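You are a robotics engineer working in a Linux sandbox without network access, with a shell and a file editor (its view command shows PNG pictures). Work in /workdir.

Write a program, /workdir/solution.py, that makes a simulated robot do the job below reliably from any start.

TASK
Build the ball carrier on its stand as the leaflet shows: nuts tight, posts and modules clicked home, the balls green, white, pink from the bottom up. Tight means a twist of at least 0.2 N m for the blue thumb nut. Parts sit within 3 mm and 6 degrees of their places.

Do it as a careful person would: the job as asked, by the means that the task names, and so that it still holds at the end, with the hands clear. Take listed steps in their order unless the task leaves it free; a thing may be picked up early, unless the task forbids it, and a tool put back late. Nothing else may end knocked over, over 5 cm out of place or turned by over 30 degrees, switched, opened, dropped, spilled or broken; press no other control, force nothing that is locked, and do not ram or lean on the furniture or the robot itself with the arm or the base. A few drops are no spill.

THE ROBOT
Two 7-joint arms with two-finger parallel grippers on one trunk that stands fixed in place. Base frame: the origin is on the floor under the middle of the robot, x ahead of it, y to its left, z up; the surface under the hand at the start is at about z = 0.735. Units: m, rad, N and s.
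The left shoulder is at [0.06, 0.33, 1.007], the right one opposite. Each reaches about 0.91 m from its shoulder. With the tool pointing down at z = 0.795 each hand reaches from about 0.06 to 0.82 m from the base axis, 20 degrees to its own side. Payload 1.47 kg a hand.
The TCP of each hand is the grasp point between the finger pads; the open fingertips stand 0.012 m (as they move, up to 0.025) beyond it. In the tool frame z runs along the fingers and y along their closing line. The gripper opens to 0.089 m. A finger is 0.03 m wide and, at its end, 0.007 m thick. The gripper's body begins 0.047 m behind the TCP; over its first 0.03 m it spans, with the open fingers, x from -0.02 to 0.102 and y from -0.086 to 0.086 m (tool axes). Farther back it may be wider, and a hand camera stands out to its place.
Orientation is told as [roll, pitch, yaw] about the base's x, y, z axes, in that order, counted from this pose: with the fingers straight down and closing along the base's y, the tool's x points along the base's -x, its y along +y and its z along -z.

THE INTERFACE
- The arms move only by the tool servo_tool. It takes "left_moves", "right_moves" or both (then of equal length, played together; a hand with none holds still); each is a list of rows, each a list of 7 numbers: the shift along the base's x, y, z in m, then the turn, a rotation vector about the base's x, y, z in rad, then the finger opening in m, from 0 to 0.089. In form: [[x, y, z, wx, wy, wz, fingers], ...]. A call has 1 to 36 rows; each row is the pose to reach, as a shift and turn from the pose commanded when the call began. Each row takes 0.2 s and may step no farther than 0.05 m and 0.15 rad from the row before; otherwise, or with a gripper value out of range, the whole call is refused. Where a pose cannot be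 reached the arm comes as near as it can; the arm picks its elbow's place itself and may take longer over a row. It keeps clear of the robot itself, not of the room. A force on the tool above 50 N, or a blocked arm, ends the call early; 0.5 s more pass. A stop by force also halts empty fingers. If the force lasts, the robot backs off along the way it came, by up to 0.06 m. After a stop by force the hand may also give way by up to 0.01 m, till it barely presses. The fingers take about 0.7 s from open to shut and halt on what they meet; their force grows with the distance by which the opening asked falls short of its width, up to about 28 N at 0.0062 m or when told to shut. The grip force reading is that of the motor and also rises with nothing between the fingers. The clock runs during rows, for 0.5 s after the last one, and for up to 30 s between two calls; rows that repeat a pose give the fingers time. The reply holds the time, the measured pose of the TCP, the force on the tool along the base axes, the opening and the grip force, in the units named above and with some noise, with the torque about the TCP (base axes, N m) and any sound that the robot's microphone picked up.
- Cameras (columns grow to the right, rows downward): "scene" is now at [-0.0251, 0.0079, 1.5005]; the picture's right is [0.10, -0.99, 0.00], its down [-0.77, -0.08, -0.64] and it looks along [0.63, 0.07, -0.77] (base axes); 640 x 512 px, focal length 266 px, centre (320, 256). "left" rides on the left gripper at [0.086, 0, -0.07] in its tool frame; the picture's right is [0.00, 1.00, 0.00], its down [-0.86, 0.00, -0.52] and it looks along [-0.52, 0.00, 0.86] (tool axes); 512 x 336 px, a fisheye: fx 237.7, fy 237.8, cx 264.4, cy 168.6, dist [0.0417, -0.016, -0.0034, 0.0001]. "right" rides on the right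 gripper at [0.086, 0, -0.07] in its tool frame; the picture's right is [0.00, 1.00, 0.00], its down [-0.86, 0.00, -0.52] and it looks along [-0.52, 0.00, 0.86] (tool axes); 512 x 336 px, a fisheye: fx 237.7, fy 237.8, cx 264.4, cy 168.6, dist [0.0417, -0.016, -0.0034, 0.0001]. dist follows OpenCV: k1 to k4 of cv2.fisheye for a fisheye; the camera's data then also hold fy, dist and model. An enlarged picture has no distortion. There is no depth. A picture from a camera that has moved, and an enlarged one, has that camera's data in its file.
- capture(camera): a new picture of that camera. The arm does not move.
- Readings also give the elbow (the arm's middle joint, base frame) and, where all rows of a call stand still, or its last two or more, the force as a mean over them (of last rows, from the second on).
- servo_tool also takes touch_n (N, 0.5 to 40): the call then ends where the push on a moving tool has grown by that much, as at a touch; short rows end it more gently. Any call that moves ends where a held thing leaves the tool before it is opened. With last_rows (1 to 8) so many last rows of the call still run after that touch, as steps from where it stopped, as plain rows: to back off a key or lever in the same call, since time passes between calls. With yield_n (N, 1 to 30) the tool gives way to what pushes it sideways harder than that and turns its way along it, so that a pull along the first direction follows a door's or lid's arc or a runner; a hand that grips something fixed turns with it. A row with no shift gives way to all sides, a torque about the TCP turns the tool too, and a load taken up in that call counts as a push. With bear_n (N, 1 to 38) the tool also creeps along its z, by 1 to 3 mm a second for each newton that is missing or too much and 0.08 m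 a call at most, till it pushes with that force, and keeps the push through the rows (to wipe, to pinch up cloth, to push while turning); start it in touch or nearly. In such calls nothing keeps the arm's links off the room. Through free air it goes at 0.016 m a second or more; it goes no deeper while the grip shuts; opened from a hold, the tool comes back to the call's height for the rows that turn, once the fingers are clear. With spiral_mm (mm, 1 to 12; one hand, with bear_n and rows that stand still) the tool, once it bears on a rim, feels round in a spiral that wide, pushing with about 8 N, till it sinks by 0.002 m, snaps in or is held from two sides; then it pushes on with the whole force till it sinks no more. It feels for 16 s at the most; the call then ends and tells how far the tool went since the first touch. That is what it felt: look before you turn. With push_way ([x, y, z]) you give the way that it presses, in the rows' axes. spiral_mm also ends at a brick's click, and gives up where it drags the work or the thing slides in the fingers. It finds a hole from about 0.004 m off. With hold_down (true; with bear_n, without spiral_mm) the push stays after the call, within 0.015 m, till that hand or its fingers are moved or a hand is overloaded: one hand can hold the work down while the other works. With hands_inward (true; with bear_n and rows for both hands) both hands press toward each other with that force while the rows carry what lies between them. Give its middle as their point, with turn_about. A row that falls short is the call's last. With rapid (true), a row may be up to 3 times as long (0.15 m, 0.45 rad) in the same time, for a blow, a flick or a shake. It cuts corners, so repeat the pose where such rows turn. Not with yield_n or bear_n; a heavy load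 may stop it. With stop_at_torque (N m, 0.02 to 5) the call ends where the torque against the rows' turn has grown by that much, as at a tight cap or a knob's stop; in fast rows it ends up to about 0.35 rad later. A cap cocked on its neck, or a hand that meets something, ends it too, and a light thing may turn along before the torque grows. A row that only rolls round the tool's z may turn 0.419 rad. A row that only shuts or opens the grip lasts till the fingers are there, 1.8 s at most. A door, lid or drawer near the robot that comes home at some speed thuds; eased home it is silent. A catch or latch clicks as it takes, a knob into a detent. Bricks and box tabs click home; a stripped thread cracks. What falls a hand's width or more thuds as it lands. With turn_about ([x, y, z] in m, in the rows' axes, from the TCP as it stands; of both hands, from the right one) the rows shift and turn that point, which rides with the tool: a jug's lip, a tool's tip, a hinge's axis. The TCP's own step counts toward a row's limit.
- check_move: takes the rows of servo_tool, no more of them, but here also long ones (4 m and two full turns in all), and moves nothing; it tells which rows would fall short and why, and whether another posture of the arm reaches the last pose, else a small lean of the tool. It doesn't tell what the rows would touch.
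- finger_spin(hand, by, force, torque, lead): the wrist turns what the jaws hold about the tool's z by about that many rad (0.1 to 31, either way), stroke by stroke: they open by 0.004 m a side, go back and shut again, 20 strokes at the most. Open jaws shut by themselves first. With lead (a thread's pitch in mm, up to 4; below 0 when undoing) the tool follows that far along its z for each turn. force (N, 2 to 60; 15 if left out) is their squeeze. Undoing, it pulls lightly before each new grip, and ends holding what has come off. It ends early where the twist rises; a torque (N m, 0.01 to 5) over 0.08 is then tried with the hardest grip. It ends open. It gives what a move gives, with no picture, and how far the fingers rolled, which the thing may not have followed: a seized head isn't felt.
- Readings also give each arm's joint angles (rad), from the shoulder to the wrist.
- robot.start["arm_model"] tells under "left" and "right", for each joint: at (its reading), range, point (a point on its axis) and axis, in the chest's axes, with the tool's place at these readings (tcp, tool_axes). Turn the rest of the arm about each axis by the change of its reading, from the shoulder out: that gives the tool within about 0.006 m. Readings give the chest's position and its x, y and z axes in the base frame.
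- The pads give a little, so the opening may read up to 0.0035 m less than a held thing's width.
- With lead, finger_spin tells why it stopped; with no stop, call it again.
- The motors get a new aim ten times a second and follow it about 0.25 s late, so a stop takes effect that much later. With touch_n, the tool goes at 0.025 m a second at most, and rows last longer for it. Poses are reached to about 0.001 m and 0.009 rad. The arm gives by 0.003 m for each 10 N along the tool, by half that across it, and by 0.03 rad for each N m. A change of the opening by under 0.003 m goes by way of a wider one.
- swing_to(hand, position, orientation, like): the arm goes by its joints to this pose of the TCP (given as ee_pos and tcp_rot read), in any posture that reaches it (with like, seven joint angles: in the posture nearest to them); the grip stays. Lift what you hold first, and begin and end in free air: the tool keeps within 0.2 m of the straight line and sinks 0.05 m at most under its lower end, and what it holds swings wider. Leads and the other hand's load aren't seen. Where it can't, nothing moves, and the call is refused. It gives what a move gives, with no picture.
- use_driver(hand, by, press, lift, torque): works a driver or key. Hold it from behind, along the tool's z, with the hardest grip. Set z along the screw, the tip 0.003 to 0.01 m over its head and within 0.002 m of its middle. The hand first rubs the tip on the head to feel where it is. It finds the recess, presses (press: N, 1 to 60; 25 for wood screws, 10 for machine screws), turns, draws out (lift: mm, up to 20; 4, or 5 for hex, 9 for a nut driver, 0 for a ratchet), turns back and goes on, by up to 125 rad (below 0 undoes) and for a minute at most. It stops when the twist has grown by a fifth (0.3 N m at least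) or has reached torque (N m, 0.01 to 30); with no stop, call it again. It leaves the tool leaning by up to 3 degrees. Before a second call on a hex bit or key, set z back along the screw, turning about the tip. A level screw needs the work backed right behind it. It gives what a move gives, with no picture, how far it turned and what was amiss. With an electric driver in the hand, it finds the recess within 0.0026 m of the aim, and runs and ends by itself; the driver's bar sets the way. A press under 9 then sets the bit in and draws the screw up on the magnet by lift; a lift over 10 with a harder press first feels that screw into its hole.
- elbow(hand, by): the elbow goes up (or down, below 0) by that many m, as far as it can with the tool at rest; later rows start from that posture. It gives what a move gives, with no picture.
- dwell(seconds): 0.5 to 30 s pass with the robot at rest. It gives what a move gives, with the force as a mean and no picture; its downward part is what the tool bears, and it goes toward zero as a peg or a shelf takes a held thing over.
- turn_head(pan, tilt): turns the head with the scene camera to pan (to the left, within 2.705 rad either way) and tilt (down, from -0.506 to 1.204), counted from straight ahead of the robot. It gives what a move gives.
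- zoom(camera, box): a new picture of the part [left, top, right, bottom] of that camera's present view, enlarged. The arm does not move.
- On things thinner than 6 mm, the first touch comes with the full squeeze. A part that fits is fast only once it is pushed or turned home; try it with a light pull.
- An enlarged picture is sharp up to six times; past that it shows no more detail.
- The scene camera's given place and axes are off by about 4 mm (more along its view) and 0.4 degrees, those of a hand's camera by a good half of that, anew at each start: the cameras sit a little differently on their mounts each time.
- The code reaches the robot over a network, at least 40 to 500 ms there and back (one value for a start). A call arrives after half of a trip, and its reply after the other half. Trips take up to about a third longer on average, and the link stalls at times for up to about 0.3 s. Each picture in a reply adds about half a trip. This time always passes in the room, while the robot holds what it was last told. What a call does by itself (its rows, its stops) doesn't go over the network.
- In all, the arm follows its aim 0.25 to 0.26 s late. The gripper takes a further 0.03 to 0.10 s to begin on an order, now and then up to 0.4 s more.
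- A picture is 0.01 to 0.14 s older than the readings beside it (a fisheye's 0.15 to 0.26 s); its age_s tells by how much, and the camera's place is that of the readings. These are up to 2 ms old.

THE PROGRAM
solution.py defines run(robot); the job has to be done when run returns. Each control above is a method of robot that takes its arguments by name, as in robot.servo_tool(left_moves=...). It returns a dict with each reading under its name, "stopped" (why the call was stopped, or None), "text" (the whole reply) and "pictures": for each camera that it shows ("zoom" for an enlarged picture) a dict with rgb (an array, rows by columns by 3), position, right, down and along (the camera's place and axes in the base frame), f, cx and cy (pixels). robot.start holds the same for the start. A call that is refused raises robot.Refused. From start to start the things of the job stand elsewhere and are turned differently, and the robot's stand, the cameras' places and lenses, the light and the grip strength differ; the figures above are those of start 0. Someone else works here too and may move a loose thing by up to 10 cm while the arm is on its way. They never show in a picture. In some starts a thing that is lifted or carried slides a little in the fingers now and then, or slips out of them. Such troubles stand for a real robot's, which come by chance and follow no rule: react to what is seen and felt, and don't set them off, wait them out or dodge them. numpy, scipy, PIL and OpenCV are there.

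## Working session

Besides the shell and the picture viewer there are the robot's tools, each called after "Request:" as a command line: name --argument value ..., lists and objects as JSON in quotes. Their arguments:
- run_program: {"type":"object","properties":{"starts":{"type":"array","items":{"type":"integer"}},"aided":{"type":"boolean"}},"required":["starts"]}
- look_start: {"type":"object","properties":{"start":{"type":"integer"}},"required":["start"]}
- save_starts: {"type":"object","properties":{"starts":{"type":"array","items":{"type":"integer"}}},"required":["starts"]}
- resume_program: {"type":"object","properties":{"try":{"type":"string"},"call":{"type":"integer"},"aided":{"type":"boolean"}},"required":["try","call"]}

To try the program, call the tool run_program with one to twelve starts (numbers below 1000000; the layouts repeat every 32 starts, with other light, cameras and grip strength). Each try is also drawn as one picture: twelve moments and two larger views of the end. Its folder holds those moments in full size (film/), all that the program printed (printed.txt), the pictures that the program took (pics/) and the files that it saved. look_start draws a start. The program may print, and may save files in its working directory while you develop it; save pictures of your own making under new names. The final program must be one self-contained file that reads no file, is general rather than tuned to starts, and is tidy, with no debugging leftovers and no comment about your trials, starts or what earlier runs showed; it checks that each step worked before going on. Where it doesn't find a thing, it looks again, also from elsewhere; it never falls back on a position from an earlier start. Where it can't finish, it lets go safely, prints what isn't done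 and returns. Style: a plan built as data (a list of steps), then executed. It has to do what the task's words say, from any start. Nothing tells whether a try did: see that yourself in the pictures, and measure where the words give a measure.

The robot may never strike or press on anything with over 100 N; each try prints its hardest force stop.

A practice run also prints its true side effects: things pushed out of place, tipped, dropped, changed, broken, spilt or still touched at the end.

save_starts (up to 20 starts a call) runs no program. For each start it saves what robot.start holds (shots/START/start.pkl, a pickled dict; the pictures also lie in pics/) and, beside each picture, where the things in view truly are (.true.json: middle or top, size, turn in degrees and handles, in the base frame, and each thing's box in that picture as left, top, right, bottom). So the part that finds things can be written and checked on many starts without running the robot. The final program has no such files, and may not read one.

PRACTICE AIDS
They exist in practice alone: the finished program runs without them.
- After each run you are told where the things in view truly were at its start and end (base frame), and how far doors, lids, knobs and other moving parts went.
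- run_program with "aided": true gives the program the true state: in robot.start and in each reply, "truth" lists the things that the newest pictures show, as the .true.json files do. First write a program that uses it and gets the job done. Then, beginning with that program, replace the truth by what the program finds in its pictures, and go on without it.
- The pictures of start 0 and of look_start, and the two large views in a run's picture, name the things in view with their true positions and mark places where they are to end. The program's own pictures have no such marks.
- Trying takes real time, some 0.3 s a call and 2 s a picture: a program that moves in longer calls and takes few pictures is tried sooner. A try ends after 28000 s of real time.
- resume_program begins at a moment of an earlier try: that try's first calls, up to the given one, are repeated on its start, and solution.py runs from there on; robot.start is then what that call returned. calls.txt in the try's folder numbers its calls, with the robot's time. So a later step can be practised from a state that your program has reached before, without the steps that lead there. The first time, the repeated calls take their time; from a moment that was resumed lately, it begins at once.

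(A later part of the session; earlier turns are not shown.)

View /workdir/runs/035_start163/film.png

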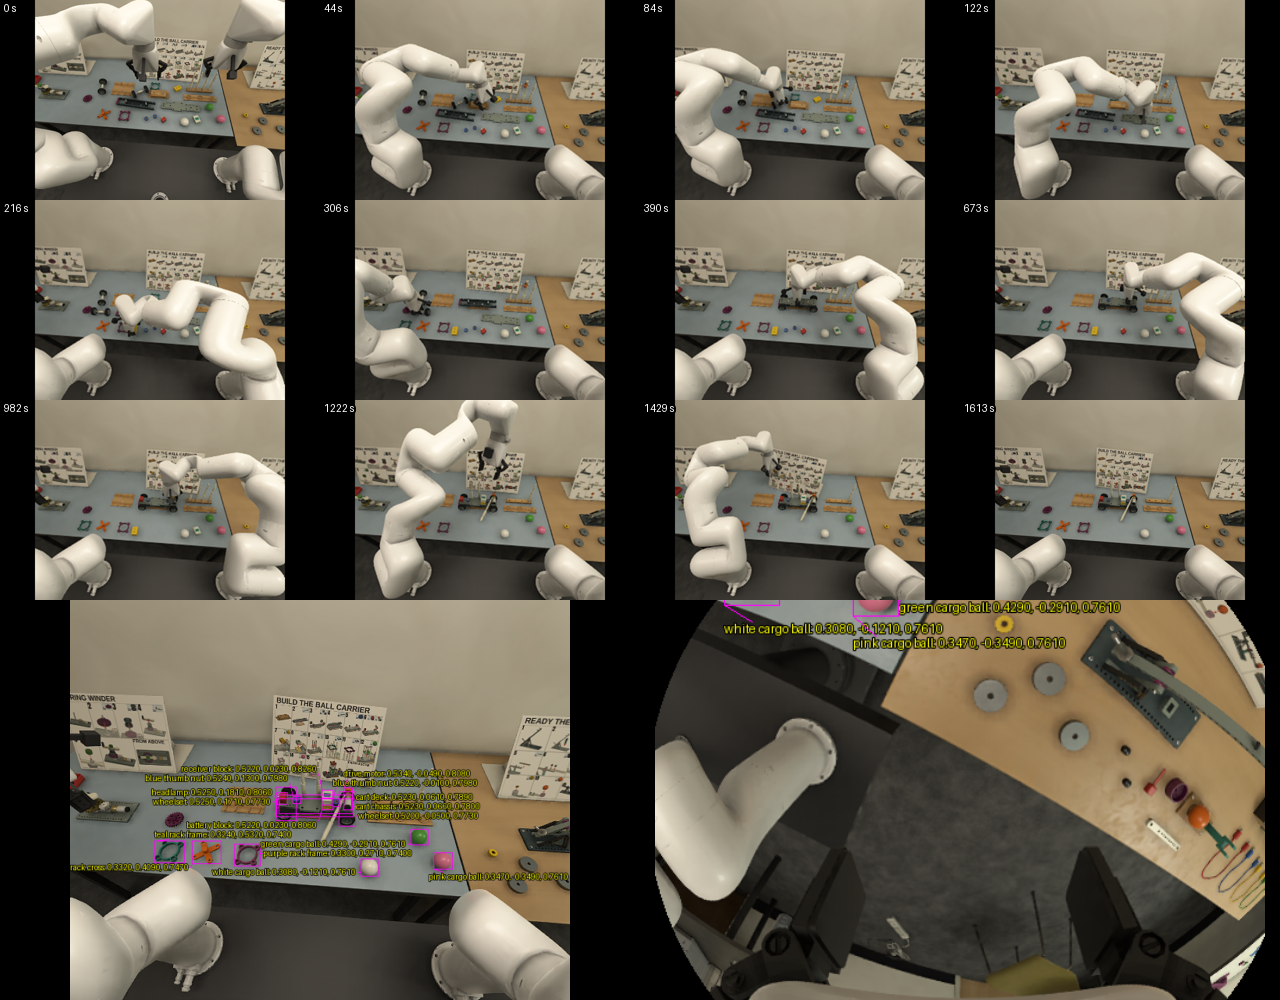

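```bash
cd /workdir; ls runs/035_start163 runs/035_start163/film; ls runs/035_start163/pics | wc -l; grep -n "" runs/035_start163/calls.txt | tail -150 | cut -c1-200 | head -120; cat dev/pic.py; cat dev/w33.py
```

```text
runs/035_start163:
calls.txt
film
film.png
pics
printed.txt
solution.py

runs/035_start163/film:
00_0s.png
01_44s.png
02_84s.png
03_122s.png
04_216s.png
05_306s.png
06_390s.png
07_673s.png
08_982s.png
09_1222s.png
10_1429s.png
11_1613s.png
356
456:456 1296.8 s zoom
457:457 1298.1 s servo_tool
458:458 1299.5 s servo_tool
459:459 1301.0 s servo_tool
460:460 1302.2 s servo_tool
461:461 1303.2 s servo_tool
462:462 1303.2 s zoom
463:463 1303.3 s zoom
464:464 1303.5 s zoom
465:465 1305.2 s servo_tool
466:466 1306.6 s servo_tool
467:467 1308.4 s servo_tool
468:468 1325.5 s servo_tool
469:469 1326.7 s servo_tool
470:470 1327.7 s servo_tool
471:471 1327.7 s zoom
472:472 1327.8 s zoom
473:473 1328.1 s zoom
474:474 1329.3 s servo_tool
475:475 1330.5 s servo_tool
476:476 1332.3 s servo_tool
477:477 1333.5 s servo_tool
478:478 1334.4 s servo_tool
479:479 1334.5 s zoom
480:480 1334.6 s zoom
481:481 1334.9 s zoom
482:482 1336.2 s servo_tool
483:483 1337.3 s servo_tool
484:484 1339.2 s servo_tool
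485:485 1356.3 s servo_tool
486:486 1357.5 s servo_tool
487:487 1358.5 s servo_tool
488:488 1358.5 s zoom
489:489 1358.6 s zoom
490:490 1358.8 s zoom
491:491 1360.1 s servo_tool
492:492 1361.2 s servo_tool
493:493 1363.0 s servo_tool
494:494 1364.1 s servo_tool
495:495 1365.1 s servo_tool
496:496 1365.2 s zoom
497:497 1365.3 s zoom
498:498 1365.5 s zoom
499:499 1366.7 s servo_tool
500:500 1367.9 s servo_tool
501:501 1369.6 s servo_tool
502:502 1386.7 s servo_tool
503:503 1387.9 s servo_tool
504:504 1388.9 s servo_tool
505:505 1388.9 s zoom
506:506 1389.0 s zoom
507:507 1389.2 s zoom
508:508 1390.5 s servo_tool
509:509 1391.7 s servo_tool
510:510 1393.5 s servo_tool
511:511 1394.6 s servo_tool
512:512 1395.6 s servo_tool
513:513 1395.7 s zoom
514:514 1395.8 s zoom
515:515 1396.0 s zoom
516:516 1398.3 s servo_tool
517:517 1402.3 s servo_tool
518:518 1402.4 s zoom
519:519 1402.5 s zoom
520:520 1404.0 s servo_tool
521:521 1405.6 s servo_tool
522:522 1408.5 s servo_tool
523:523 1409.5 s servo_tool
524:524 1411.4 s servo_tool
525:525 1412.4 s servo_tool
526:526 1413.7 s servo_tool
527:527 1415.7 s servo_tool
528:528 1417.8 s swing_to
529:529 1417.8 s zoom
530:530 1417.9 s zoom
531:531 1421.5 s swing_to
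532:532 1423.7 s servo_tool
533:533 1423.8 s zoom
534:534 1428.9 s servo_tool
535:535 1429.0 s zoom
536:536 1434.1 s servo_tool
537:537 1437.9 s servo_tool
538:538 1437.9 s zoom
539:539 1450.0 s servo_tool
540:540 1454.9 s swing_to
541:541 1459.8 s swing_to
542:542 1461.6 s servo_tool
543:543 1462.4 s servo_tool
544:544 1463.9 s servo_tool
545:545 1465.8 s servo_tool
546:546 1471.4 s swing_to
547:547 1471.5 s zoom
548:548 1471.6 s zoom
549:549 1476.4 s swing_to
550:550 1478.9 s servo_tool
551:551 1479.0 s zoom
552:552 1484.4 s servo_tool
553:553 1485.6 s servo_tool
554:554 1485.7 s zoom
555:555 1490.8 s servo_tool
556:556 1493.8 s servo_tool
557:557 1493.9 s zoom
558:558 1505.8 s servo_tool
559:559 1510.7 s swing_to
560:560 1515.6 s swing_to
561:561 1517.3 s servo_tool
562:562 1518.1 s servo_tool
563:563 1519.6 s servo_tool
564:564 1521.1 s servo_tool
565:565 1526.0 s swing_to
566:566 1526.0 s zoom
567:567 1526.1 s zoom
568:568 1531.8 s swing_to
569:569 1533.9 s servo_tool
570:570 1535.5 s servo_tool
571:571 1537.0 s servo_tool
572:572 1538.8 s servo_tool
573:573 1543.6 s swing_to
574:574 1543.7 s zoom
575:575 1543.8 s zoom
# pic.py run cols scale call...  -> /tmp/m.png
import sys,glob,cv2,numpy as np
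def picmap(run):
    R=f'/workdir/runs/{run}/'; calls=[int(l.split()[0]) for l in open(R+'calls.txt') if l.split()[-1]=='zoom']
    fs=sorted(glob.glob(R+'pics/*zoom.png'),key=lambda f:int(f.split('/')[-1].split('_')[0]))
    if len(calls)!=len(fs): print('mismatch',len(calls),len(fs))
    return dict(zip(calls,fs))
if __name__=='__main__':
    cols,sc=int(sys.argv[2]),float(sys.argv[3]); ims=[]; run=sys.argv[1]
    for c in sys.argv[4:]:
        if ':' in c: run,c=c.split(':')
        i=cv2.imread(picmap(run)[int(c)]); i=(255*(i/255.)**0.8).astype(np.uint8)
        i=cv2.resize(i,None,fx=sc,fy=sc,interpolation=cv2.INTER_AREA if sc<1 else cv2.INTER_CUBIC); cv2.putText(i,c,(3,14),0,0.5,(0,255,255),1); ims.append(i)
    H=max(i.shape[0] for i in ims); W=max(i.shape[1] for i in ims); M=np.zeros((-(-len(ims)//cols)*H,cols*W,3),np.uint8)
    for k,i in enumerate(ims): M[k//cols*H:k//cols*H+i.shape[0],k%cols*W:k%cols*W+i.shape[1]]=i
    cv2.imwrite('/tmp/m.png',M)
# worlds of run 033, from the truth that was printed
exec(open('/workdir/dev/t8.py').read().split("if __name__=='__main__':\n  arms")[0])
import json
sys.path.insert(0,'/workdir/dev'); from pic import picmap
def picture(pics,k):
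    d=json.load(open(pics[k][:-3]+'json')); d['rgb']=cv2.imread(pics[k])[...,::-1]; return d
def head(run,k=None):
    pics=picmap(run); k=k or max(pics); return View(stitched(picture(pics,k-1),picture(pics,k)))
def make(stand,parts,built=0,posts=4):
    w=World(); c=np.array([*stand,735])*MM
    for n,d,yaw in (('stand',(0,0),-90),('post holder',(58,-300),90),('ball tray',(-10,-300),90),('wheel tray',(33,274),90),('gear',(-77,505),0),('leaflet',(148,10),0),('leaflet',(148,800),0),('leaflet',(120,-894),0)):
        w.things.append(Thing(n,pose(c+np.array([*d,0])*MM,np.radians(yaw)),'fixed'))
    for st in PLAN[:built]:
        t=Thing(st.part,st.target(w),'built'); t.step=st; w.things.append(t)
    for f in w.sockets()[:posts]: w.things.append(Thing('post',f))
    for n,x,y,yaw in parts:
        yaw=np.radians(yaw); p=np.array([x,y,0])-turn(UP*yaw)@SHAPES[n].middle; p[2]=0.735
        w.things.append(Thing(n,pose(p,yaw)))
    return w,FakeView(c)
arms=[FakeArm('left'),FakeArm('right')]
def w20(): return make((623,10),[('teal frame',.421,.11,167),('purple frame',.434,.239,-85),('green ball',.557,-.423,0),('white ball',.535,-.353,0),('pink ball',.409,-.282,0),('cross',.48,.407,-25),('motor',.894,-.303,-149),('battery',.515,-.309,120),('receiver',.416,-.182,51)],7)
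def w30(): return make((673,11),[('teal frame',.441,.082,-166),('purple frame',.526,.375,-4),('green ball',.529,-.408,0),('white ball',.453,0,0),('pink ball',.742,-.411,0),('cross',.456,.182,90)],13,0)
class Final:
    """views of a final-build run, with the hands' cameras calibrated again"""
    def __init__(s,run,deck):
        s.pics=picmap(run); ks=[k for k in sorted(s.pics) if picture(s.pics,k)['position'][2]<1.4][:8]; s.cal={}
        yaw=np.radians(deck[2]); f=pose([deck[0],deck[1],TABLE_Z],yaw)
        for side,kk in (('right',ks[:4]),('left',ks[4:])):
            vs=[s.raw(k) for k in kk]; b=np.median([v.bench_colour() for v in vs],0)
            for v in vs: v.bench=b
            st=locate(vs[0],'deck',f,0.025,0.05)[0]; m,fr,sh=calibrate(vs,SHAPES['deck'],st); s.cal[side]=(m,b); print(side,'calibrated',round(sh,2))
    def raw(s,k,m=None,b=None,w=89):
        p=picture(s.pics,k); v=View(p,m,b); return v
    def view(s,k,side):
        return s.raw(k,*s.cal[side])
def keep(*a): pass
def play(w,view,steps,quiet=False):
    P=Planner(w,arms)
    for st in steps:
        for i in range(10):
            t0=time.time(); m,s=P.next_move(st,view)
            if m is None: print(st.part,'NONE'); return False
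            th=m.thing
            if isinstance(m,Touch):
                print(st.part,'| drag',th.name,(m.shift/MM).round(),round(m.cost,1)); th.frame=moved(th.frame,m.shift); P.cleared[st,th]+=1; continue
            berth=st.berth(w) if s is None else Berth(s)
            pick=th.frame@m.pick.tool; park=pose([0.27,m.arm.sign*0.54,SWING_Z],rotation=tool_axes(m.arm.sign*2.6)); look=backed(pick,LOOK_BACK)
            r0=route(m.arm,raised(m.arm,look,SWING_Z),look,None,m.opening,w.cloud())
            r=route(m.arm,moved(pick,UP*LIFT),moved(berth.frame@m.place.tool,UP*berth.hover),None,m.pick.width,w.cloud(th),(th.shape,inverse(m.pick.tool)))
            if not quiet or s is not None or not r or not r0 or m.cost>4: print(st.part,'|',th.name,m.arm.side,round(m.cost,1),(th.frame[:3,3]/MM).round(),'->',None if s is None else ((s[:3,3]/MM).round(),s[:3,2].round(1)),[float(x) for x in m.pick.kind],'' if r0 else 'NOWAY','' if r else 'NOROUTE','%.0fs'%(time.time()-t0))
            if s is None: break
            th.frame=s; P.cleared[st,th]+=1; th.examined=tilt_of(s)>0.1
        th.frame=st.target(w); th.state='built'; th.step=st
    return True
```

```bash
cd /workdir && cat runs/035_start163/printed.txt | head -3 | cut -c1-150; head -3 runs/035_start163/calls.txt; awk '{printf "%s:%s:%s ", $1,$2,substr($4,1,3)} END{print ""}' <(sed -n '385,456p;575,605p' runs/035_start163/calls.txt); python dev/pic.py 035_start163 3 0.8 530 533 535 538 551 554
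```

```text
Trying again, because stopped in row 4 (right hand): the held thing left the tool; the commanded pose is now the measured one.
Trying again, because the deck could not be measured.
Trying again, because stopped in row 7 (right hand): the force on the tool passed its limit at 62 N (the readings are from after the stop); the comman
1 0.8 s servo_tool
2 3.2 s swing_to
3 4.0 s servo_tool
385:1121.0:zoo 386:1121.1:zoo 387:1121.4:zoo 388:1122.5:ser 389:1123.8:ser 390:1127.2:ser 391:1128.2:ser 392:1130.1:ser 393:1131.5:ser 394:1133.9:swi 395:1134.0:zoo 396:1134.1:zoo 397:1137.7:swi 398:1139.3:ser 399:1139.4:zoo 400:1140.6:ser 401:1144.2:ser 402:1145.1:ser 403:1152.8:ser 404:1154.0:ser 405:1154.9:ser 406:1156.3:ser 407:1157.7:ser 408:1159.7:swi 409:1159.8:zoo 410:1159.9:zoo 411:1164.7:swi 412:1166.9:ser 413:1167.0:zoo 414:1172.2:ser 415:1174.4:ser 416:1174.4:zoo 417:1176.5:ser 418:1178.8:swi 419:1181.7:swi 420:1184.0:ser 421:1184.0:zoo 422:1197.1:ser 423:1197.2:zoo 424:1202.5:ser 425:1203.6:ser 426:1203.7:zoo 427:1207.2:ser 428:1207.3:zoo 429:1221.6:ser 430:1224.1:swi 431:1226.6:swi 432:1228.8:ser 433:1228.8:zoo 434:1233.1:ser 435:1233.2:zoo 436:1238.4:ser 437:1242.1:ser 438:1242.2:zoo 439:1256.8:ser 440:1256.9:zoo 441:1262.2:ser 442:1263.3:ser 443:1263.4:zoo 444:1268.7:ser 445:1269.9:ser 446:1270.0:zoo 447:1285.3:ser 448:1285.3:zoo 449:1286.8:ser 450:1289.8:ser 451:1290.8:ser 452:1292.7:ser 453:1296.4:ser 454:1296.5:zoo 455:1296.5:zoo 456:1296.8:zoo 575:1543.8:zoo 576:1549.5:swi 577:1551.4:ser 578:1552.2:ser 579:1553.7:ser 580:1555.2:ser 581:1560.1:swi 582:1560.1:zoo 583:1560.2:zoo 584:1565.9:swi 585:1568.4:ser 586:1569.5:ser 587:1570.9:ser 588:1572.3:ser 589:1577.1:swi 590:1577.2:zoo 591:1577.3:zoo 592:1583.0:swi 593:1585.1:ser 594:1585.9:ser 595:1587.3:ser 596:1589.5:ser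 597:1595.1:swi 598:1595.1:zoo 599:1595.2:zoo 600:1600.9:swi 601:1602.8:ser 602:1604.0:ser 603:1606.1:ser 604:1608.3:ser 605:1613.2:swi 
```

View /tmp/m.png

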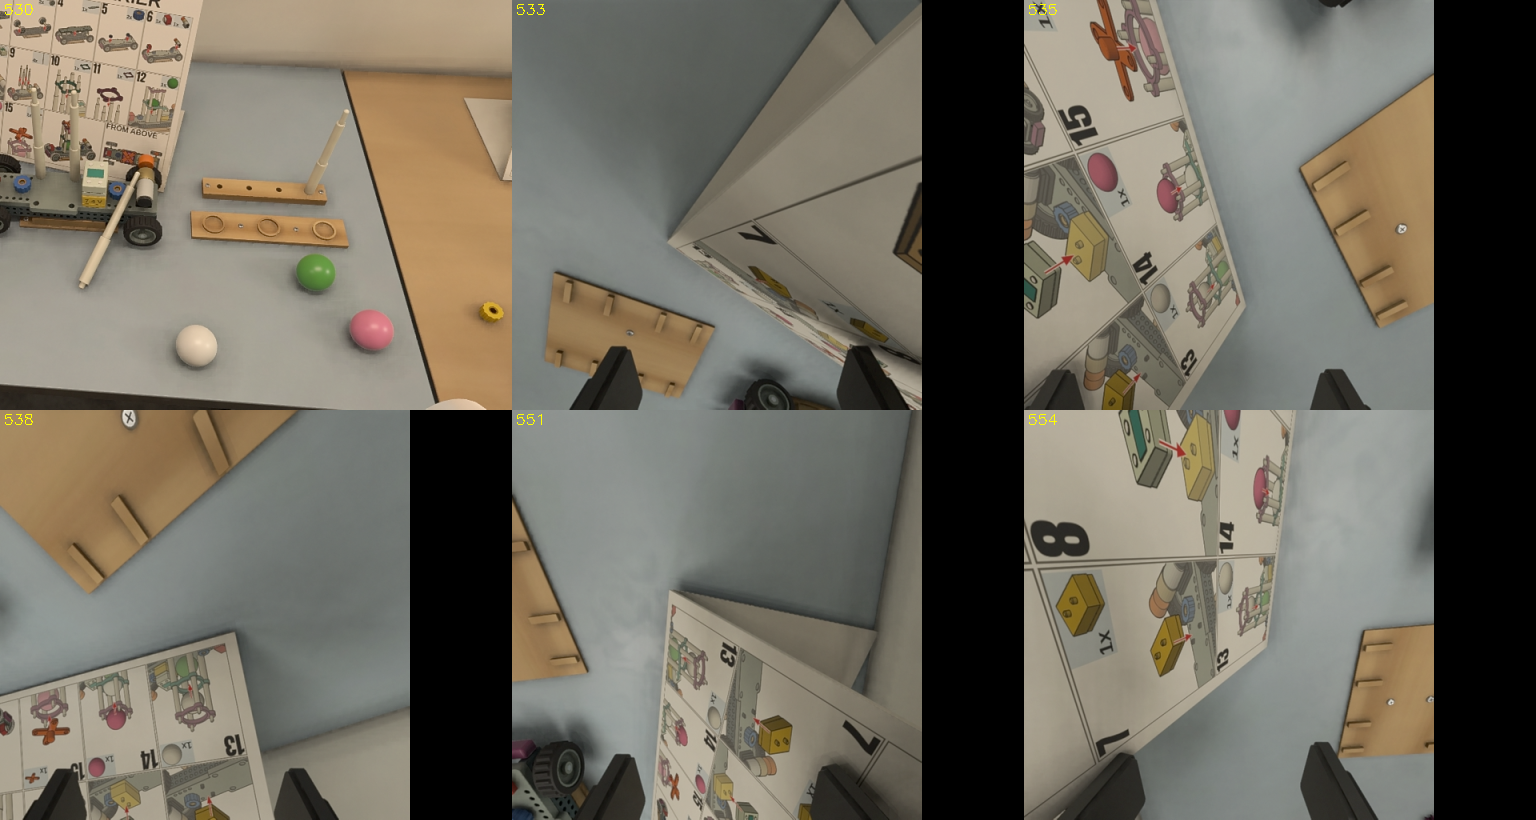

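```bash
cd /workdir && cat src/40_arm.py src/50_world.py
```

```text
# -------------------------------------------------------------------- arms

POINTING_DOWN = np.diag([-1.0, 1.0, -1.0])
CAMERA = pose([0.086, 0.0, -0.07], rotation=np.array(
    [[0.0, -0.8557, -0.5174], [1.0, 0.0, 0.0], [0.0, -0.5174, 0.8557]]))
OPEN = 0.089
PACE = 0.025                                # between the stations of a hand's way
FINGER_HALF = 15                            # half a finger's width, mm
UPPER_ARM, FOREARM, FOREARM_RADIUS = 0.2977, 0.3512, 0.06
WRIST_BACK, WRIST_ASIDE = 0.247, 0.076      # the wrist's pivot, from the TCP
FOREARM_KINK = 0.2225                       # between the forearm and its rolling axis


def tip_reach(opening):
    """How far the fingertips stand beyond the TCP."""
    return float(np.interp(opening, [0.0, 0.014, 0.034, 0.054, 0.07, 0.089],
                           [0.0245, 0.0252, 0.0248, 0.0223, 0.0188, 0.0125]))


@lru_cache(maxsize=None)
def jaws_shape(opening_mm):
    """The two fingers with their knuckles, in the tool's frame."""
    jaw, tip = opening_mm / 2, tip_reach(opening_mm * MM) / MM
    pads = [(2 * FINGER_HALF, thick, near, far) for thick, near, far in ((7.5, 0, 4), (10.5, 4, 8), (13, 8, 42))]
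    links = [(18, 29, 38, 53), (18, 54 - 0.28 * jaw, 53, tip + 90)]
    return Shape([block("", (0, side * (jaw + thick / 2), tip - (near + far) / 2), (wide, thick, far - near))
                  for wide, thick, near, far in pads + links for side in BOTH])


PALM = Shape([block("", (3, 0, -62.5), (46, 104, 29), 4)])
HAND_BODY = Shape(PALM.solids + [block("", (-9, 0, -116), (92, 104, 78), 8), rod("", (0, 0, -222), 88, 134),
                                 block("", (92, 0, -81), (28, 28, 28)), block("", (65, 0, -108), (70, 26, 46))])


@lru_cache(maxsize=None)
def hand_shape(opening_mm):
    """The whole gripper with its camera and the wrist."""
    return Shape(jaws_shape(opening_mm).solids + HAND_BODY.solids)


def tool_axes(yaw, lean=(0, 0, 0)):
    """The axes of a tool that points down at this yaw and is then leant by a rotation vector."""
    return turn(lean) @ turn(UP * yaw) @ POINTING_DOWN


def yaw_and_lean(tool):
    axis = np.cross(-UP, tool[:3, 2])
    lean = unit(axis) * np.arctan2(length(axis), -tool[2, 2])
    return yaw_of(turn(-lean) @ tool[:3, :3] @ POINTING_DOWN), lean


def backed(tool, distance):
    """The tool drawn back along its own axis."""
    return moved(tool, -distance * tool[:3, 2])


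def glide(start, end, step=0.04, angle=0.12):
    """Poses on the straight, shortest way from start (left out) to end."""
    shift, twist = end[:3, 3] - start[:3, 3], turn_between(start, end)
    count = int(max(length(shift) / step, length(twist) / angle)) + 1
    return [moved(start, shift * k / count, twist * k / count) for k in range(1, count + 1)]


def resampled(poses, step, angle=0.13):
    """Evenly spaced poses along a chain of them, whose first is left out."""
    shifts = np.diff([each[:3, 3] for each in poses], axis=0)
    twists = np.array([turn_between(start, end) for start, end in zip(poses, poses[1:])])
    marks = np.cumsum([0, *np.maximum(length(shifts) / step, length(twists) / angle) + 1e-9])
    places = np.interp(np.linspace(0, marks[-1], int(marks[-1]) + 2)[1:-1], marks, range(len(poses)))
    return [moved(poses[int(k)], shifts[int(k)] * (k % 1), twists[int(k)] * (k % 1)) for k in places] + [poses[-1]]


@dataclass
class Posture:
    elbow: np.ndarray
    wrist: np.ndarray
    slack: float        # how much farther the arm could stretch
    bend: float         # between forearm and tool; the wrist is singular at 0
    roll: float         # of the last joint; it ends just short of 0 and of a full turn

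    def workable(self, slack=0.006, roll=0.2):
        return (self.slack > slack and self.slack < 0.47 and 0.22 < self.bend < 2.4
                and roll < self.roll < 2 * np.pi - roll)


class Arm:
    """One arm with its gripper and camera."""

    def __init__(self, link, side):
        self.link, self.side = link, side
        self.sign = 1 if side == "left" else -1
        self.shoulder = np.array([0.06, self.sign * 0.33, 1.007])
        self.aim = self.tool
        self.opening, self.parked = OPEN, False
        self.shunned = []       # poses of the tool at which something went wrong
        self.mount, self.bench = np.eye(4), None     # the camera's error of place, and its colour of the bench
        self.lens = link.robot.start["pictures"][side]

    def reading(self, name):
        return np.array(self.link.readings[f"{self.side}_{name}"])

    @property
    def tool(self):
        axes = Rotation.from_euler("xyz", self.reading("tcp_rot")).as_matrix() @ POINTING_DOWN
        return pose(self.reading("ee_pos"), rotation=axes)

    @property
    def width(self):
        return float(self.reading("gripper_width"))

    def bearing(self, point):
        return np.arctan2(*(point - self.shoulder)[1::-1])

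    def posture(self, tool):
        """How the arm stands, elbow up, with the tool at that pose."""
        axis = tool[:3, 2]
        forearm = unit(self.shoulder - tool[:3, 3]) * [1, 1, 0]
        for _ in range(4):
            aside = unit(forearm - axis * (forearm @ axis))
            wrist = tool[:3, 3] - WRIST_BACK * axis + WRIST_ASIDE * aside
            span = length(self.shoulder - wrist)
            inward = (self.shoulder - wrist) / span
            upward = unit(UP - inward * inward[2])
            rise = np.arccos(np.clip((span ** 2 + FOREARM ** 2 - UPPER_ARM ** 2) / (2 * span * FOREARM), -1, 1))
            forearm = inward * np.cos(rise + FOREARM_KINK) + upward * np.sin(rise + FOREARM_KINK)
        elbow = wrist + FOREARM * (inward * np.cos(rise) + upward * np.sin(rise))
        bend = np.arccos(np.clip(-forearm @ axis, -1, 1))
        if np.cross(forearm, axis) @ np.cross(inward, upward) > 0:
            bend = -bend
        roll = np.arctan2(aside @ tool[:3, 1], aside @ tool[:3, 0]) % (2 * np.pi)
        return Posture(elbow, wrist, UPPER_ARM + FOREARM - span, bend, roll)

    def sweep(self, start, end, roll=None):
        """Poses from start (left out) to end that turn the wrist the way its end stops allow."""
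        (yaw0, lean0), (yaw1, lean1) = yaw_and_lean(start), yaw_and_lean(end)
        roll = self.posture(start).roll if roll is None else roll
        expected = (self.posture(end).roll - roll + self.bearing(end[:3, 3]) - self.bearing(start[:3, 3]))
        twist = expected + wrap(yaw1 - yaw0 - expected)
        shift = end[:3, 3] - start[:3, 3]
        count = int(max(length(shift) / PACE, (abs(twist) + length(lean1 - lean0)) / 0.13)) + 1
        return [pose(start[:3, 3] + shift * t, rotation=tool_axes(yaw0 + twist * t, lean0 + (lean1 - lean0) * t))
                for t in np.arange(1, count + 1) / count]

    @property
    def roll(self):
        return np.pi + self.sign * self.reading("joint angles")[6]

    @property
    def twisted(self):
        """Whether the elbow has wandered far to the side."""
        return abs(self.reading("joint angles")[2]) > 1.0

    def follow(self, poses, still=0, **options):
        """Lead the tool through the poses. Gives None, or why it stopped short."""
        poses = list(poses) + [poses[-1]] * still
        while poses:
            rows, line = [], [self.aim]
            for target in poses[:36]:
                twist = turn_between(self.aim, target)
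                if rows and length(twist) > 2.9:
                    break
                rows.append([*map(float, target[:3, 3] - self.aim[:3, 3]), *map(float, twist), self.opening])
                line.append(target)
            reply = self.link.call("servo_tool", **{f"{self.side}_moves": rows}, **options)
            trouble = reply["stopped"] or ("out of reach" if "out of reach" in reply["text"] else None)
            self.aim = self.tool if trouble or "bear_n" in options else line[-1]
            if "lies on the row's line" in reply["text"]:
                self.aim = min((at for start, end in zip(line, line[1:]) for at in [start, *glide(start, end, 0.5 * MM)]),
                               key=lambda at: length(at[:3, 3] - self.aim[:3, 3]))
            if trouble:
                return trouble
            poses = poses[len(rows):]
        return None

    def slide(self, target, step=0.03, still=0, **options):
        return self.follow(glide(self.aim, target, step), still, **options)

    def swing(self, tool):
        """Go by the joints to a pose in free air, with the elbow up. Tells whether that worked."""
        posture = self.posture(tool)
        like = [-self.sign * self.bearing(posture.wrist), 0, 0, 1.7, 0, 1.4, self.sign * (posture.roll - np.pi)]
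        angles = Rotation.from_matrix(tool[:3, :3] @ POINTING_DOWN).as_euler("xyz")
        try:
            self.link.call("swing_to", hand=self.side, position=tool[:3, 3].tolist(),
                           orientation=angles.tolist(), like=[float(angle) for angle in like])
        except self.link.robot.Refused as refusal:
            log("refused", refusal)
            return False
        there = length(self.tool[:3, 3] - tool[:3, 3]) < 2.5 * MM and length(turn_between(self.tool, tool)) < 0.015
        self.aim = tool if there else self.tool
        return there

    def set_fingers(self, opening, rows=1):
        self.opening = float(np.clip(opening, 0.0, OPEN))
        return self.follow([self.aim] * rows)

    def look(self, points, border=8):
        """An enlarged view of the points through this arm's camera."""
        camera = self.tool @ CAMERA
        lens = dict(self.lens, position=camera[:3, 3], right=camera[:3, 0], down=camera[:3, 1], along=camera[:3, 2])
        pixels = View(lens, bench=self.bench).project(points)
        view = View(self.link.zoom(self.side, pixels, border, self.lens), self.mount, self.bench)
        view.jaws = [(jaws_shape(round(self.width / MM)), self.tool), (PALM, self.tool)]
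        return view


class Link:
    """The robot's controls, with the newest readings and a count of the clicks."""

    def __init__(self, robot):
        self.robot = robot
        self.readings = robot.start
        self.clicks = 0         # snaps heard, less the pops of joints that came apart again

    def call(self, control, **arguments):
        reply = getattr(self.robot, control)(**arguments)
        if "left_ee_pos" in reply:
            self.readings = reply
        for line in reply["text"].splitlines():
            if line.startswith("heard:"):
                self.clicks += line.count("snap") - line.count("pop")
        return reply

    def zoom(self, camera, pixels, border, lens):
        """An enlarged picture of the box round these pixels."""
        size = np.array(lens["rgb"].shape[1::-1])
        middle = np.clip((pixels.min(0) + pixels.max(0)) / 2, 24, size - 24)
        half = np.maximum((pixels.max(0) - pixels.min(0)) / 2 + border, 40)
        box = [*np.maximum(middle - half, 0), *np.minimum(middle + half, size)]
        return self.call("zoom", camera=camera, box=[int(v) for v in box])["pictures"]["zoom"]
# ------------------------------------------------------- world and planning

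LOOK_BACK = 0.07        # how far before a grasp the hand stops to look
LIFT = 0.03             # how far a part goes straight up before it travels
LET_GO = 0.007          # how much the jaws open to leave a part
MARGIN = 0.018          # what a travelling hand keeps from everything
SKIM = 0.003            # how high a part goes while it is drawn out from under another
CRUISE_Z = 0.825        # no empty hand travels lower
# The cost of each later grip of a part, where that is more than usual.
RANK_COST = {**dict.fromkeys(("post", *BALLS), 2.5), **dict.fromkeys(FRAMES, 6)}
HEIGHT_COST = 25        # how much longer a load's way counts for each metre that it could fall
CHEAP = 0.1             # costs that differ by less count as the same


class Trouble(Exception):
    """A move went wrong; it can be tried again after a fresh look round."""


@dataclass(eq=False)
class Thing:
    name: str
    frame: np.ndarray
    state: str = "loose"        # or "fixed", "held", "lost", "built"
    examined: bool = False      # it was lost, and has been measured from several sides
    doubts: int = 0             # how often it has seemed to lie where no hand gets it
    step: object = None         # of the plan, in which it was built in

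    @property
    def shape(self):
        return SHAPES[self.name]

    @property
    def middle(self):
        return apply(self.frame, self.shape.middle)

    @property
    def skin(self):
        return apply(self.frame, self.shape.skin)

    @property
    def astray(self):
        """Whether it has fallen over, or onto something."""
        return self.examined and (tilt_of(self.frame) > 0.04 or lowest(self.shape, self.frame) > 2.5 * MM)


class World:
    """What is known to stand on the bench."""

    def __init__(self):
        self.things = []

    def named(self, name, state=None):
        return [thing for thing in self.things if thing.name == name and state in (None, thing.state)]

    def one(self, name):
        return self.named(name)[0]

    def standing(self, *left_out):
        return [thing for thing in self.things if thing.state not in ("held", "lost") and thing not in left_out]

    def others(self, *left_out):
        return [(thing.shape, thing.frame) for thing in self.standing(*left_out)]

    def cloud(self, *left_out):
        return np.vstack([np.zeros((0, 3))] + [thing.skin for thing in self.standing(*left_out)])

    def vacant(self, name, frame, itself=None):
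        """Whether a thing of that name could be at that pose without being, or being in, another; a peg may."""
        skin = SHAPES[name].skin
        body, middle = apply(frame, skin[skin[:, 2] > -MM][::5]), apply(frame, SHAPES[name].middle)
        return all(other.shape.gap(other.frame, body, MM) > -6 * MM
                   and (other.name != name or length(other.middle - middle) > 0.015) for other in self.standing(itself))

    def built(self, step):
        """The part that stands on the carrier for a step of the plan, or None."""
        return next((thing for thing in self.things if thing.state == "built" and thing.step is step), None)

    def sockets(self):
        """The poses of posts in their holder."""
        return [self.one("post holder").frame @ pose([x * MM, 0, 0.015]) for x in HOLDER_X]


@dataclass(eq=False)
class Grasp:
    tool: np.ndarray        # in the part's frame
    width: float
    kind: tuple             # grasps of one kind differ only by a symmetry of the part
    cost: float             # for a poor hold


def holds(name, grip, yaw, roll):
    """Ways to close on a grip: lean, the tool's axes, how far aside and how deep in mm, and a cost.

    A part that may fall over can also be taken from all round, and with the corner of a pad.
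    """
    level = tool_axes(np.radians(yaw)) @ turn(np.radians([roll, 0, 0]))
    for lean in (0, -10, 10, -20, 20, -30, 30, -42, 42, -52, 52):
        axes = level @ turn(np.radians([0, lean, 0]))
        slope, steep = abs(axes[2, 0]), -axes[2, 2]
        too_low = grip.floor - (grip.middle[2] - grip.depth * steep - FINGER_HALF * slope)
        aside = np.clip(too_low / slope, 0, grip.play) if lean else 0
        depth = grip.depth - max(0, too_low - aside * slope) / steep
        if depth > 0:
            yield lean, axes, round(aside * np.sign(axes[2, 0]), 2), round(depth, 2), 0
    for lean in range(-170, 190, 10) if name in RESTS and not roll else ():
        axes = level @ turn(np.radians([0, lean, 0]))
        for depth, side in product((9, 6.5, 4.8, 3), (0, -1, 1)):
            yield lean, axes, side * (FINGER_HALF - depth), depth, 3 + (9 - depth) ** 2 / 9 + 0.5 * abs(side)


@lru_cache(maxsize=None)
def grasps_of(name):
    """All the ways to take a part."""
    result = []
    for rank, grip in enumerate(GRIPS[name]):
        tip = tip_reach(grip.width * MM) / MM
        for yaw, roll in product(grip.yaws, grip.rolls):
            plain = yaw % (360 // FOLDS[name]) if name in FOLDS else 0
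            family, middle = (rank, plain, roll * (name != "wheelset")), turn(UP * np.radians(yaw - plain)) @ grip.middle
            for lean, axes, aside, depth, cost in holds(name, grip, yaw, roll):
                result.append(Grasp(pose((middle + axes @ [aside, 0, depth - tip]) * MM, rotation=axes),
                                    grip.width * MM, (rank,) if name in BALLS else (*family, lean, aside, depth),
                                    RANK_COST.get(name, 0.4) * rank + cost))
    return result


def slant_cost(tools):
    """A cost for how far tools are from pointing down."""
    lean, roll = np.moveaxis(np.degrees(np.arcsin(np.clip(tools[..., 2, :2], -1, 1))), -1, 0)
    return np.where(tools[..., 2, 2] < -0.45, (lean / 16) ** 2 + (roll / 22) ** 2, np.inf)


def lowest(shape, frame):
    """How high above the bench a shape begins."""
    return (shape.skin @ frame[2, :3]).min() + frame[2, 3] - TABLE_Z


def clearance(arm, tool, opening, cloud, load=None, enough=0.02):
    """How far the hand, the forearm and a load (its shape and pose in the hand) keep from a cloud."""
    gap = min(enough, apply(tool, HAND_BODY.hull)[:, 2].min() - TABLE_Z)
    gap = hand_shape(round(opening / MM)).gap(tool, cloud, gap)
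    if load and gap > 0:
        gap = load[0].gap(tool @ load[1], cloud, min(gap, lowest(load[0], tool @ load[1])))
    posture = arm.posture(tool)
    tall = cloud[cloud[:, 2] > posture.wrist[2] - 0.09] - posture.wrist
    forearm = unit(posture.elbow - posture.wrist)
    beside = tall - np.clip(tall @ forearm, 0, FOREARM)[:, None] * forearm
    return min(gap, length(beside).min(initial=1) - FOREARM_RADIUS)


def around(cloud, point):
    """The part of a cloud that a hand working at the point could meet."""
    return cloud[length(cloud[:, :2] - point[:2]) < 0.15 + 1.5 * (cloud[:, 2] - TABLE_Z)]


def strain(arm, tools):
    """A cost for how near the arm comes to its limits at these poses; infinite beyond them."""
    postures = [arm.posture(tool) for tool in tools]
    other_arm = min(length((point - arm.shoulder * [1, -1, 1])[:2]) for point in (tools[0][:3, 3], postures[0].wrist))
    if other_arm < 0.27 or not all(posture.workable() for posture in postures):
        return np.inf
    failures = sum(length(tools[0][:3, 3] - tool[:3, 3]) < 0.03 and length(turn_between(tools[0], tool)) < 0.4
                   for tool in arm.shunned)
    return 2 * failures + max(max(0, 1 - posture.slack / 0.035) ** 2 * 3 + max(0, abs(posture.roll - np.pi) - 2.3) * 2
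                              + max(0, 0.45 - posture.bend) * 5 for posture in postures)


def crowding(gap):
    return (max(0, 6 * MM - gap) / (2.5 * MM)) ** 2


def blindness(tool, point, cloud):
    """A cost for what stands in the hand camera's line of sight to a point."""
    line = apply(tool, CAMERA[:3, 3]) - point
    tall = cloud[cloud[:, 2] > point[2] + 0.04] - point
    beside = tall - np.clip(tall @ line / (line @ line), 0, 1)[:, None] * line
    return 1 - length(beside).min(initial=0.012) / 0.012


def jaws_fit(grasp, tool, cloud):
    """Whether the closed fingers stay off the bench and off all other things."""
    jaws = jaws_shape(round(grasp.width / MM) + 1)
    return apply(tool, jaws.hull)[:, 2].min() > TABLE_Z + 0.5 * MM and jaws.gap(tool, cloud, MM) > 0.3 * MM


def headroom_cost(arm, tool, opening, cloud):
    """A cost for what keeps a hand from coming straight down to a pose."""
    rises = [rise for rise in (0.04, 0.09, 0.14, 0.19) if tool[2, 3] + rise < cloud[:, 2].max(initial=0) + 0.03]
    return 4 * any(clearance(arm, raised(arm, tool, tool[2, 3] + rise), opening, cloud, enough=6 * MM) < 5 * MM
                   for rise in rises)


def way_out(thing, cloud):
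    """The level shift that best frees a thing from what overhangs it, with a cost for that and for any rubbing."""
    def cost(shift):
        stations = [shift + UP * LIFT / 2, shift + UP * LIFT] + [shift * part + UP * SKIM for part in (0.5, 1) if shift.any()]
        rubbing = sum(np.maximum(0, -thing.shape.gaps(moved(thing.frame, at), cloud, 0)).sum() for at in stations)
        return 6 * np.tanh(rubbing / (0.02 if thing.examined else 0.004)) + shift.any() + 20 * length(shift)

    shifts = [np.zeros(3)]
    if cost(shifts[0]) > 1:
        shifts += [turn(UP * yaw)[:, 0] * far for far in (0.012, 0.025, 0.045) for yaw in np.arange(8) * np.pi / 4]
    return min(((shift, cost(shift)) for shift in shifts), key=lambda way: way[1])


def pick_cost(arm, thing, grasp, cloud, shift):
    """The cost of taking a thing in that way and out by that shift, and the opening with which to come down on it."""
    tool = thing.frame @ grasp.tool
    looking, lifted = backed(tool, LOOK_BACK), moved(tool, shift + UP * LIFT)
    cost = strain(arm, [tool, looking, lifted]) if jaws_fit(grasp, tool, cloud) else np.inf
    if cost == np.inf or hand_shape(round(grasp.width / MM) + 3).gap(tool, thing.skin, MM) < 0:
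        return np.inf, None
    if shift.any() and not jaws_fit(grasp, moved(tool, shift + UP * SKIM), cloud):
        return np.inf, None
    cost += blindness(looking, thing.middle if thing.examined else thing.frame[:3, 3], cloud)
    if thing.name == "post":
        cost += 4 * max(0, 1 - length(apply(inverse(thing.frame) @ looking, CAMERA[:3, 3])[:2]) / 0.045)
    best = np.inf, None
    for spare in (14 * MM, 8 * MM):
        opening = min(grasp.width + spare, OPEN)
        if clearance(arm, tool, opening, cloud, enough=2 * MM) > 1.2 * MM:
            gap = min(clearance(arm, at, opening, cloud, enough=6 * MM)
                      for at in (backed(tool, 5 * MM), backed(tool, 0.03), looking, lifted))
            if gap > 1.5 * MM:
                best = min(best, (cost + crowding(min(gap, (opening - grasp.width) / 2)), opening))
            if gap >= 6 * MM:
                break
    if best[1] is None:
        return best
    return best[0] + max(headroom_cost(arm, at, best[1], cloud) for at in (looking, lifted)), best[1]


def place_cost(arm, grasp, berth, cloud):
    """The cost of bringing a part, held in that way, down to a berth."""
    tool = berth.frame @ grasp.tool
    hover = moved(tool, UP * berth.hover)
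    if berth.spun and length(backed(grasp.tool, 0.1)[:2, 3]) + length(grasp.tool[:2, 3]) > MM:
        return np.inf
    cost = strain(arm, [tool, hover, backed(tool, LOOK_BACK)]) if jaws_fit(grasp, tool, cloud) else np.inf
    opening = min(grasp.width + LET_GO, OPEN)
    if cost == np.inf or clearance(arm, tool, opening, cloud, enough=MM) < 0.5 * MM:
        return np.inf
    poses = [moved(tool, UP * 5 * MM), hover, backed(tool, 0.025), backed(tool, LOOK_BACK)]
    poses += [moved(poses[0], rotation_vector=UP * yaw) for yaw in np.arange(1, 8 * berth.spun) * np.pi / 4]
    gap = min(clearance(arm, at, opening, cloud, enough=6 * MM) for at in poses)
    if gap < MM:
        return np.inf
    return (cost + crowding(gap) + 2.5 * blindness(hover, berth.frame[:3, 3], cloud)
            + headroom_cost(arm, hover, opening, cloud))


@dataclass
class Berth:
    """Where a part is let go, and from how far above it comes down."""
    frame: np.ndarray
    hover: float = 0.03
    spun: bool = False


@dataclass
class Move:
    arm: Arm
    thing: Thing
    pick: Grasp
    opening: float
    place: Grasp
    cost: float


@dataclass
class Touch:
    """The closed fingertips on a part's top, and how far they draw it along."""
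    arm: Arm
    thing: Thing
    tool: np.ndarray
    shift: np.ndarray
    cost: float


class Picker:
    """The ways for these arms to take one thing out of a cloud, each worked out when first needed."""

    def __init__(self, arms, thing, cloud):
        self.arms, self.thing, self.cloud = arms, thing, cloud
        self.round_thing = around(cloud, thing.middle)
        self.grasps = grasps_of(thing.name)
        self.tools = np.array([grasp.tool for grasp in self.grasps])
        self.shift, freeing = way_out(thing, self.round_thing)
        self.plain_costs = freeing + slant_cost(thing.frame @ self.tools) + [grasp.cost for grasp in self.grasps]
        self.picks = {}

    def best(self, berth=None, bound=np.inf):
        """The cheapest move under a bound that takes the thing and, if a berth is given, brings it there."""
        best, twins, places = None, {}, {}
        for grasp, slant in zip(self.grasps, slant_cost(berth.frame @ self.tools)) if berth else ():
            if slant < bound:
                twins.setdefault(grasp.kind, []).append((slant, grasp))
        least = {kind: min(slant for slant, _ in each) for kind, each in twins.items()}
        floors = self.plain_costs + [least.get(grasp.kind, np.inf) if berth else 0 for grasp in self.grasps]
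        for index, arm in product(np.argsort(floors, kind="stable"), self.arms):
            pick, plain = self.grasps[index], self.plain_costs[index]
            if floors[index] >= bound - CHEAP:
                break
            if plain + places.get((arm, pick.kind), [0])[0] >= bound - CHEAP:
                continue
            if (arm, pick) not in self.picks:
                self.picks[arm, pick] = pick_cost(arm, self.thing, pick, self.round_thing, self.shift)
            cost, opening = self.picks[arm, pick]
            if floors[index] + cost < bound:
                if (arm, pick.kind) not in places:
                    places[arm, pick.kind] = self.best_place(arm, twins[pick.kind], berth) if berth else (0, pick)
                total = plain + cost + places[arm, pick.kind][0]
                if total < bound:
                    place = places[arm, pick.kind][1] if berth else pick
                    best, bound = Move(arm, self.thing, pick, opening, place, total), total
        return best

    def best_place(self, arm, twins, berth):
        best, cloud = (np.inf, None), around(self.cloud, berth.frame[:3, 3])
        for slant, grasp in sorted(twins, key=lambda twin: twin[0]):
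            if slant < best[0] - CHEAP:
                best = min(best, (slant + place_cost(arm, grasp, berth, cloud), grasp), key=lambda one: one[0])
        return best


def raised(arm, tool, height):
    """The tool lifted to at least that height, and drawn in as far as the arm's reach asks for."""
    tool = moved(tool, UP * max(0, height - tool[2, 3]))
    inward = unit((arm.shoulder - tool[:3, 3]) * [1, 1, 0])
    for _ in range(30):
        if arm.posture(tool).slack > 0.005:
            break
        tool = moved(tool, 0.01 * inward)
    return tool


def route(arm, start, goal, roll, opening, cloud, load=None):
    """Poses that lead from start to goal, clear of the cloud and no higher than need be; or None.

    A load goes round things rather than high over them, but never out beyond all of them.
    """
    line = [start] + arm.sweep(start, goal, roll)
    ends = {0: start, len(line) - 1: goal}
    floor = max(end[2, 3] + LIFT - lowest(load[0], end @ load[1]) for end in (start, goal)) if load else CRUISE_Z
    heights = sorted({start[2, 3], goal[2, 3], *(floor + PACE * np.arange(-4, (1.3 - floor) / PACE))})
    across, lanes = PACE * unit(np.cross(UP, goal[:3, 3] - start[:3, 3])), 4 if load else 0
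    inmost = np.min([cloud.min(0, initial=np.inf) + 0.06, start[:3, 3], goal[:3, 3]], 0)[:2] - MM
    first, last = ((place, 0, heights.index(end[2, 3])) for place, end in ends.items())
    turning = 0.15 * length(turn_between(*line[:2]))

    @lru_cache(maxsize=None)
    def point(place, lane, level):
        return np.array([*line[place][:2, 3], heights[level]]) + across * lane

    @lru_cache(maxsize=None)
    def nearby(place):
        return near(cloud, line[place][:3, 3], 0.36)

    @lru_cache(maxsize=None)
    def station(place, lane, level):
        tool = moved(line[place], point(place, lane, level) - line[place][:3, 3])
        if (place, lane, level) not in (first, last):
            tool = raised(arm, tool, 0)
            too_low = heights[level] < min(floor, ends[place][2, 3] if place in ends and not lane else floor)
            if too_low or lane and any(tool[:2, 3] < inmost) or not arm.posture(tool).workable(0, -1):
                return tool, -np.inf
        return tool, clearance(arm, tool, opening, nearby(place), load, MARGIN)

    def stride(one, other):
        return length(point(*one) - point(*other)) + turning * abs(one[0] - other[0])

    def exposure(stop):
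        return HEIGHT_COST * max(0, heights[stop[2]] - floor) if load else 0

    def passable(one, other):
        needed = min(0.6 * MARGIN, stride(one, other) / 2 + MM)
        for end in (first, last):
            if one[:2] == other[:2] == end[:2]:
                needed = min(station(*end)[1] - 2 * MM, 4 * MM)
        return min(station(*one)[1], station(*other)[1]) >= needed

    queue, visited = [(0, 0, [first, first])], set()
    while queue:
        _, cost, path = heappop(queue)
        stop = path[-1]
        if stop in visited or not passable(*path[-2:]):
            continue
        if stop == last:
            return [station(*each)[0] for each in path[2:]]
        visited.add(stop)
        dread = 30 * (1 - station(*stop)[1] / MARGIN) + exposure(stop)
        for ahead, aside, rise in product((0, 1), (-1, 0, 1), (-1, 0, 1)):
            place, lane, level = onward = stop[0] + ahead, stop[1] + aside, stop[2] + rise
            if onward not in visited and place < len(line) and abs(lane) <= lanes and 0 <= level < len(heights):
                total = cost + stride(stop, onward) * (1 + dread)
                climb = abs(exposure(last) ** 2 - exposure(onward) ** 2) / (2 * HEIGHT_COST)
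                heappush(queue, (total + 1.5 * stride(onward, last) + climb, total, path + [onward]))
    return None
```

```bash
cd /workdir && python dev/pic.py 035_start163 5 0.55 396 399 410 413 416 421 423 426 428 433 435 438 440 443 446 448 454 455 456 518
```

```text
(no output)
```

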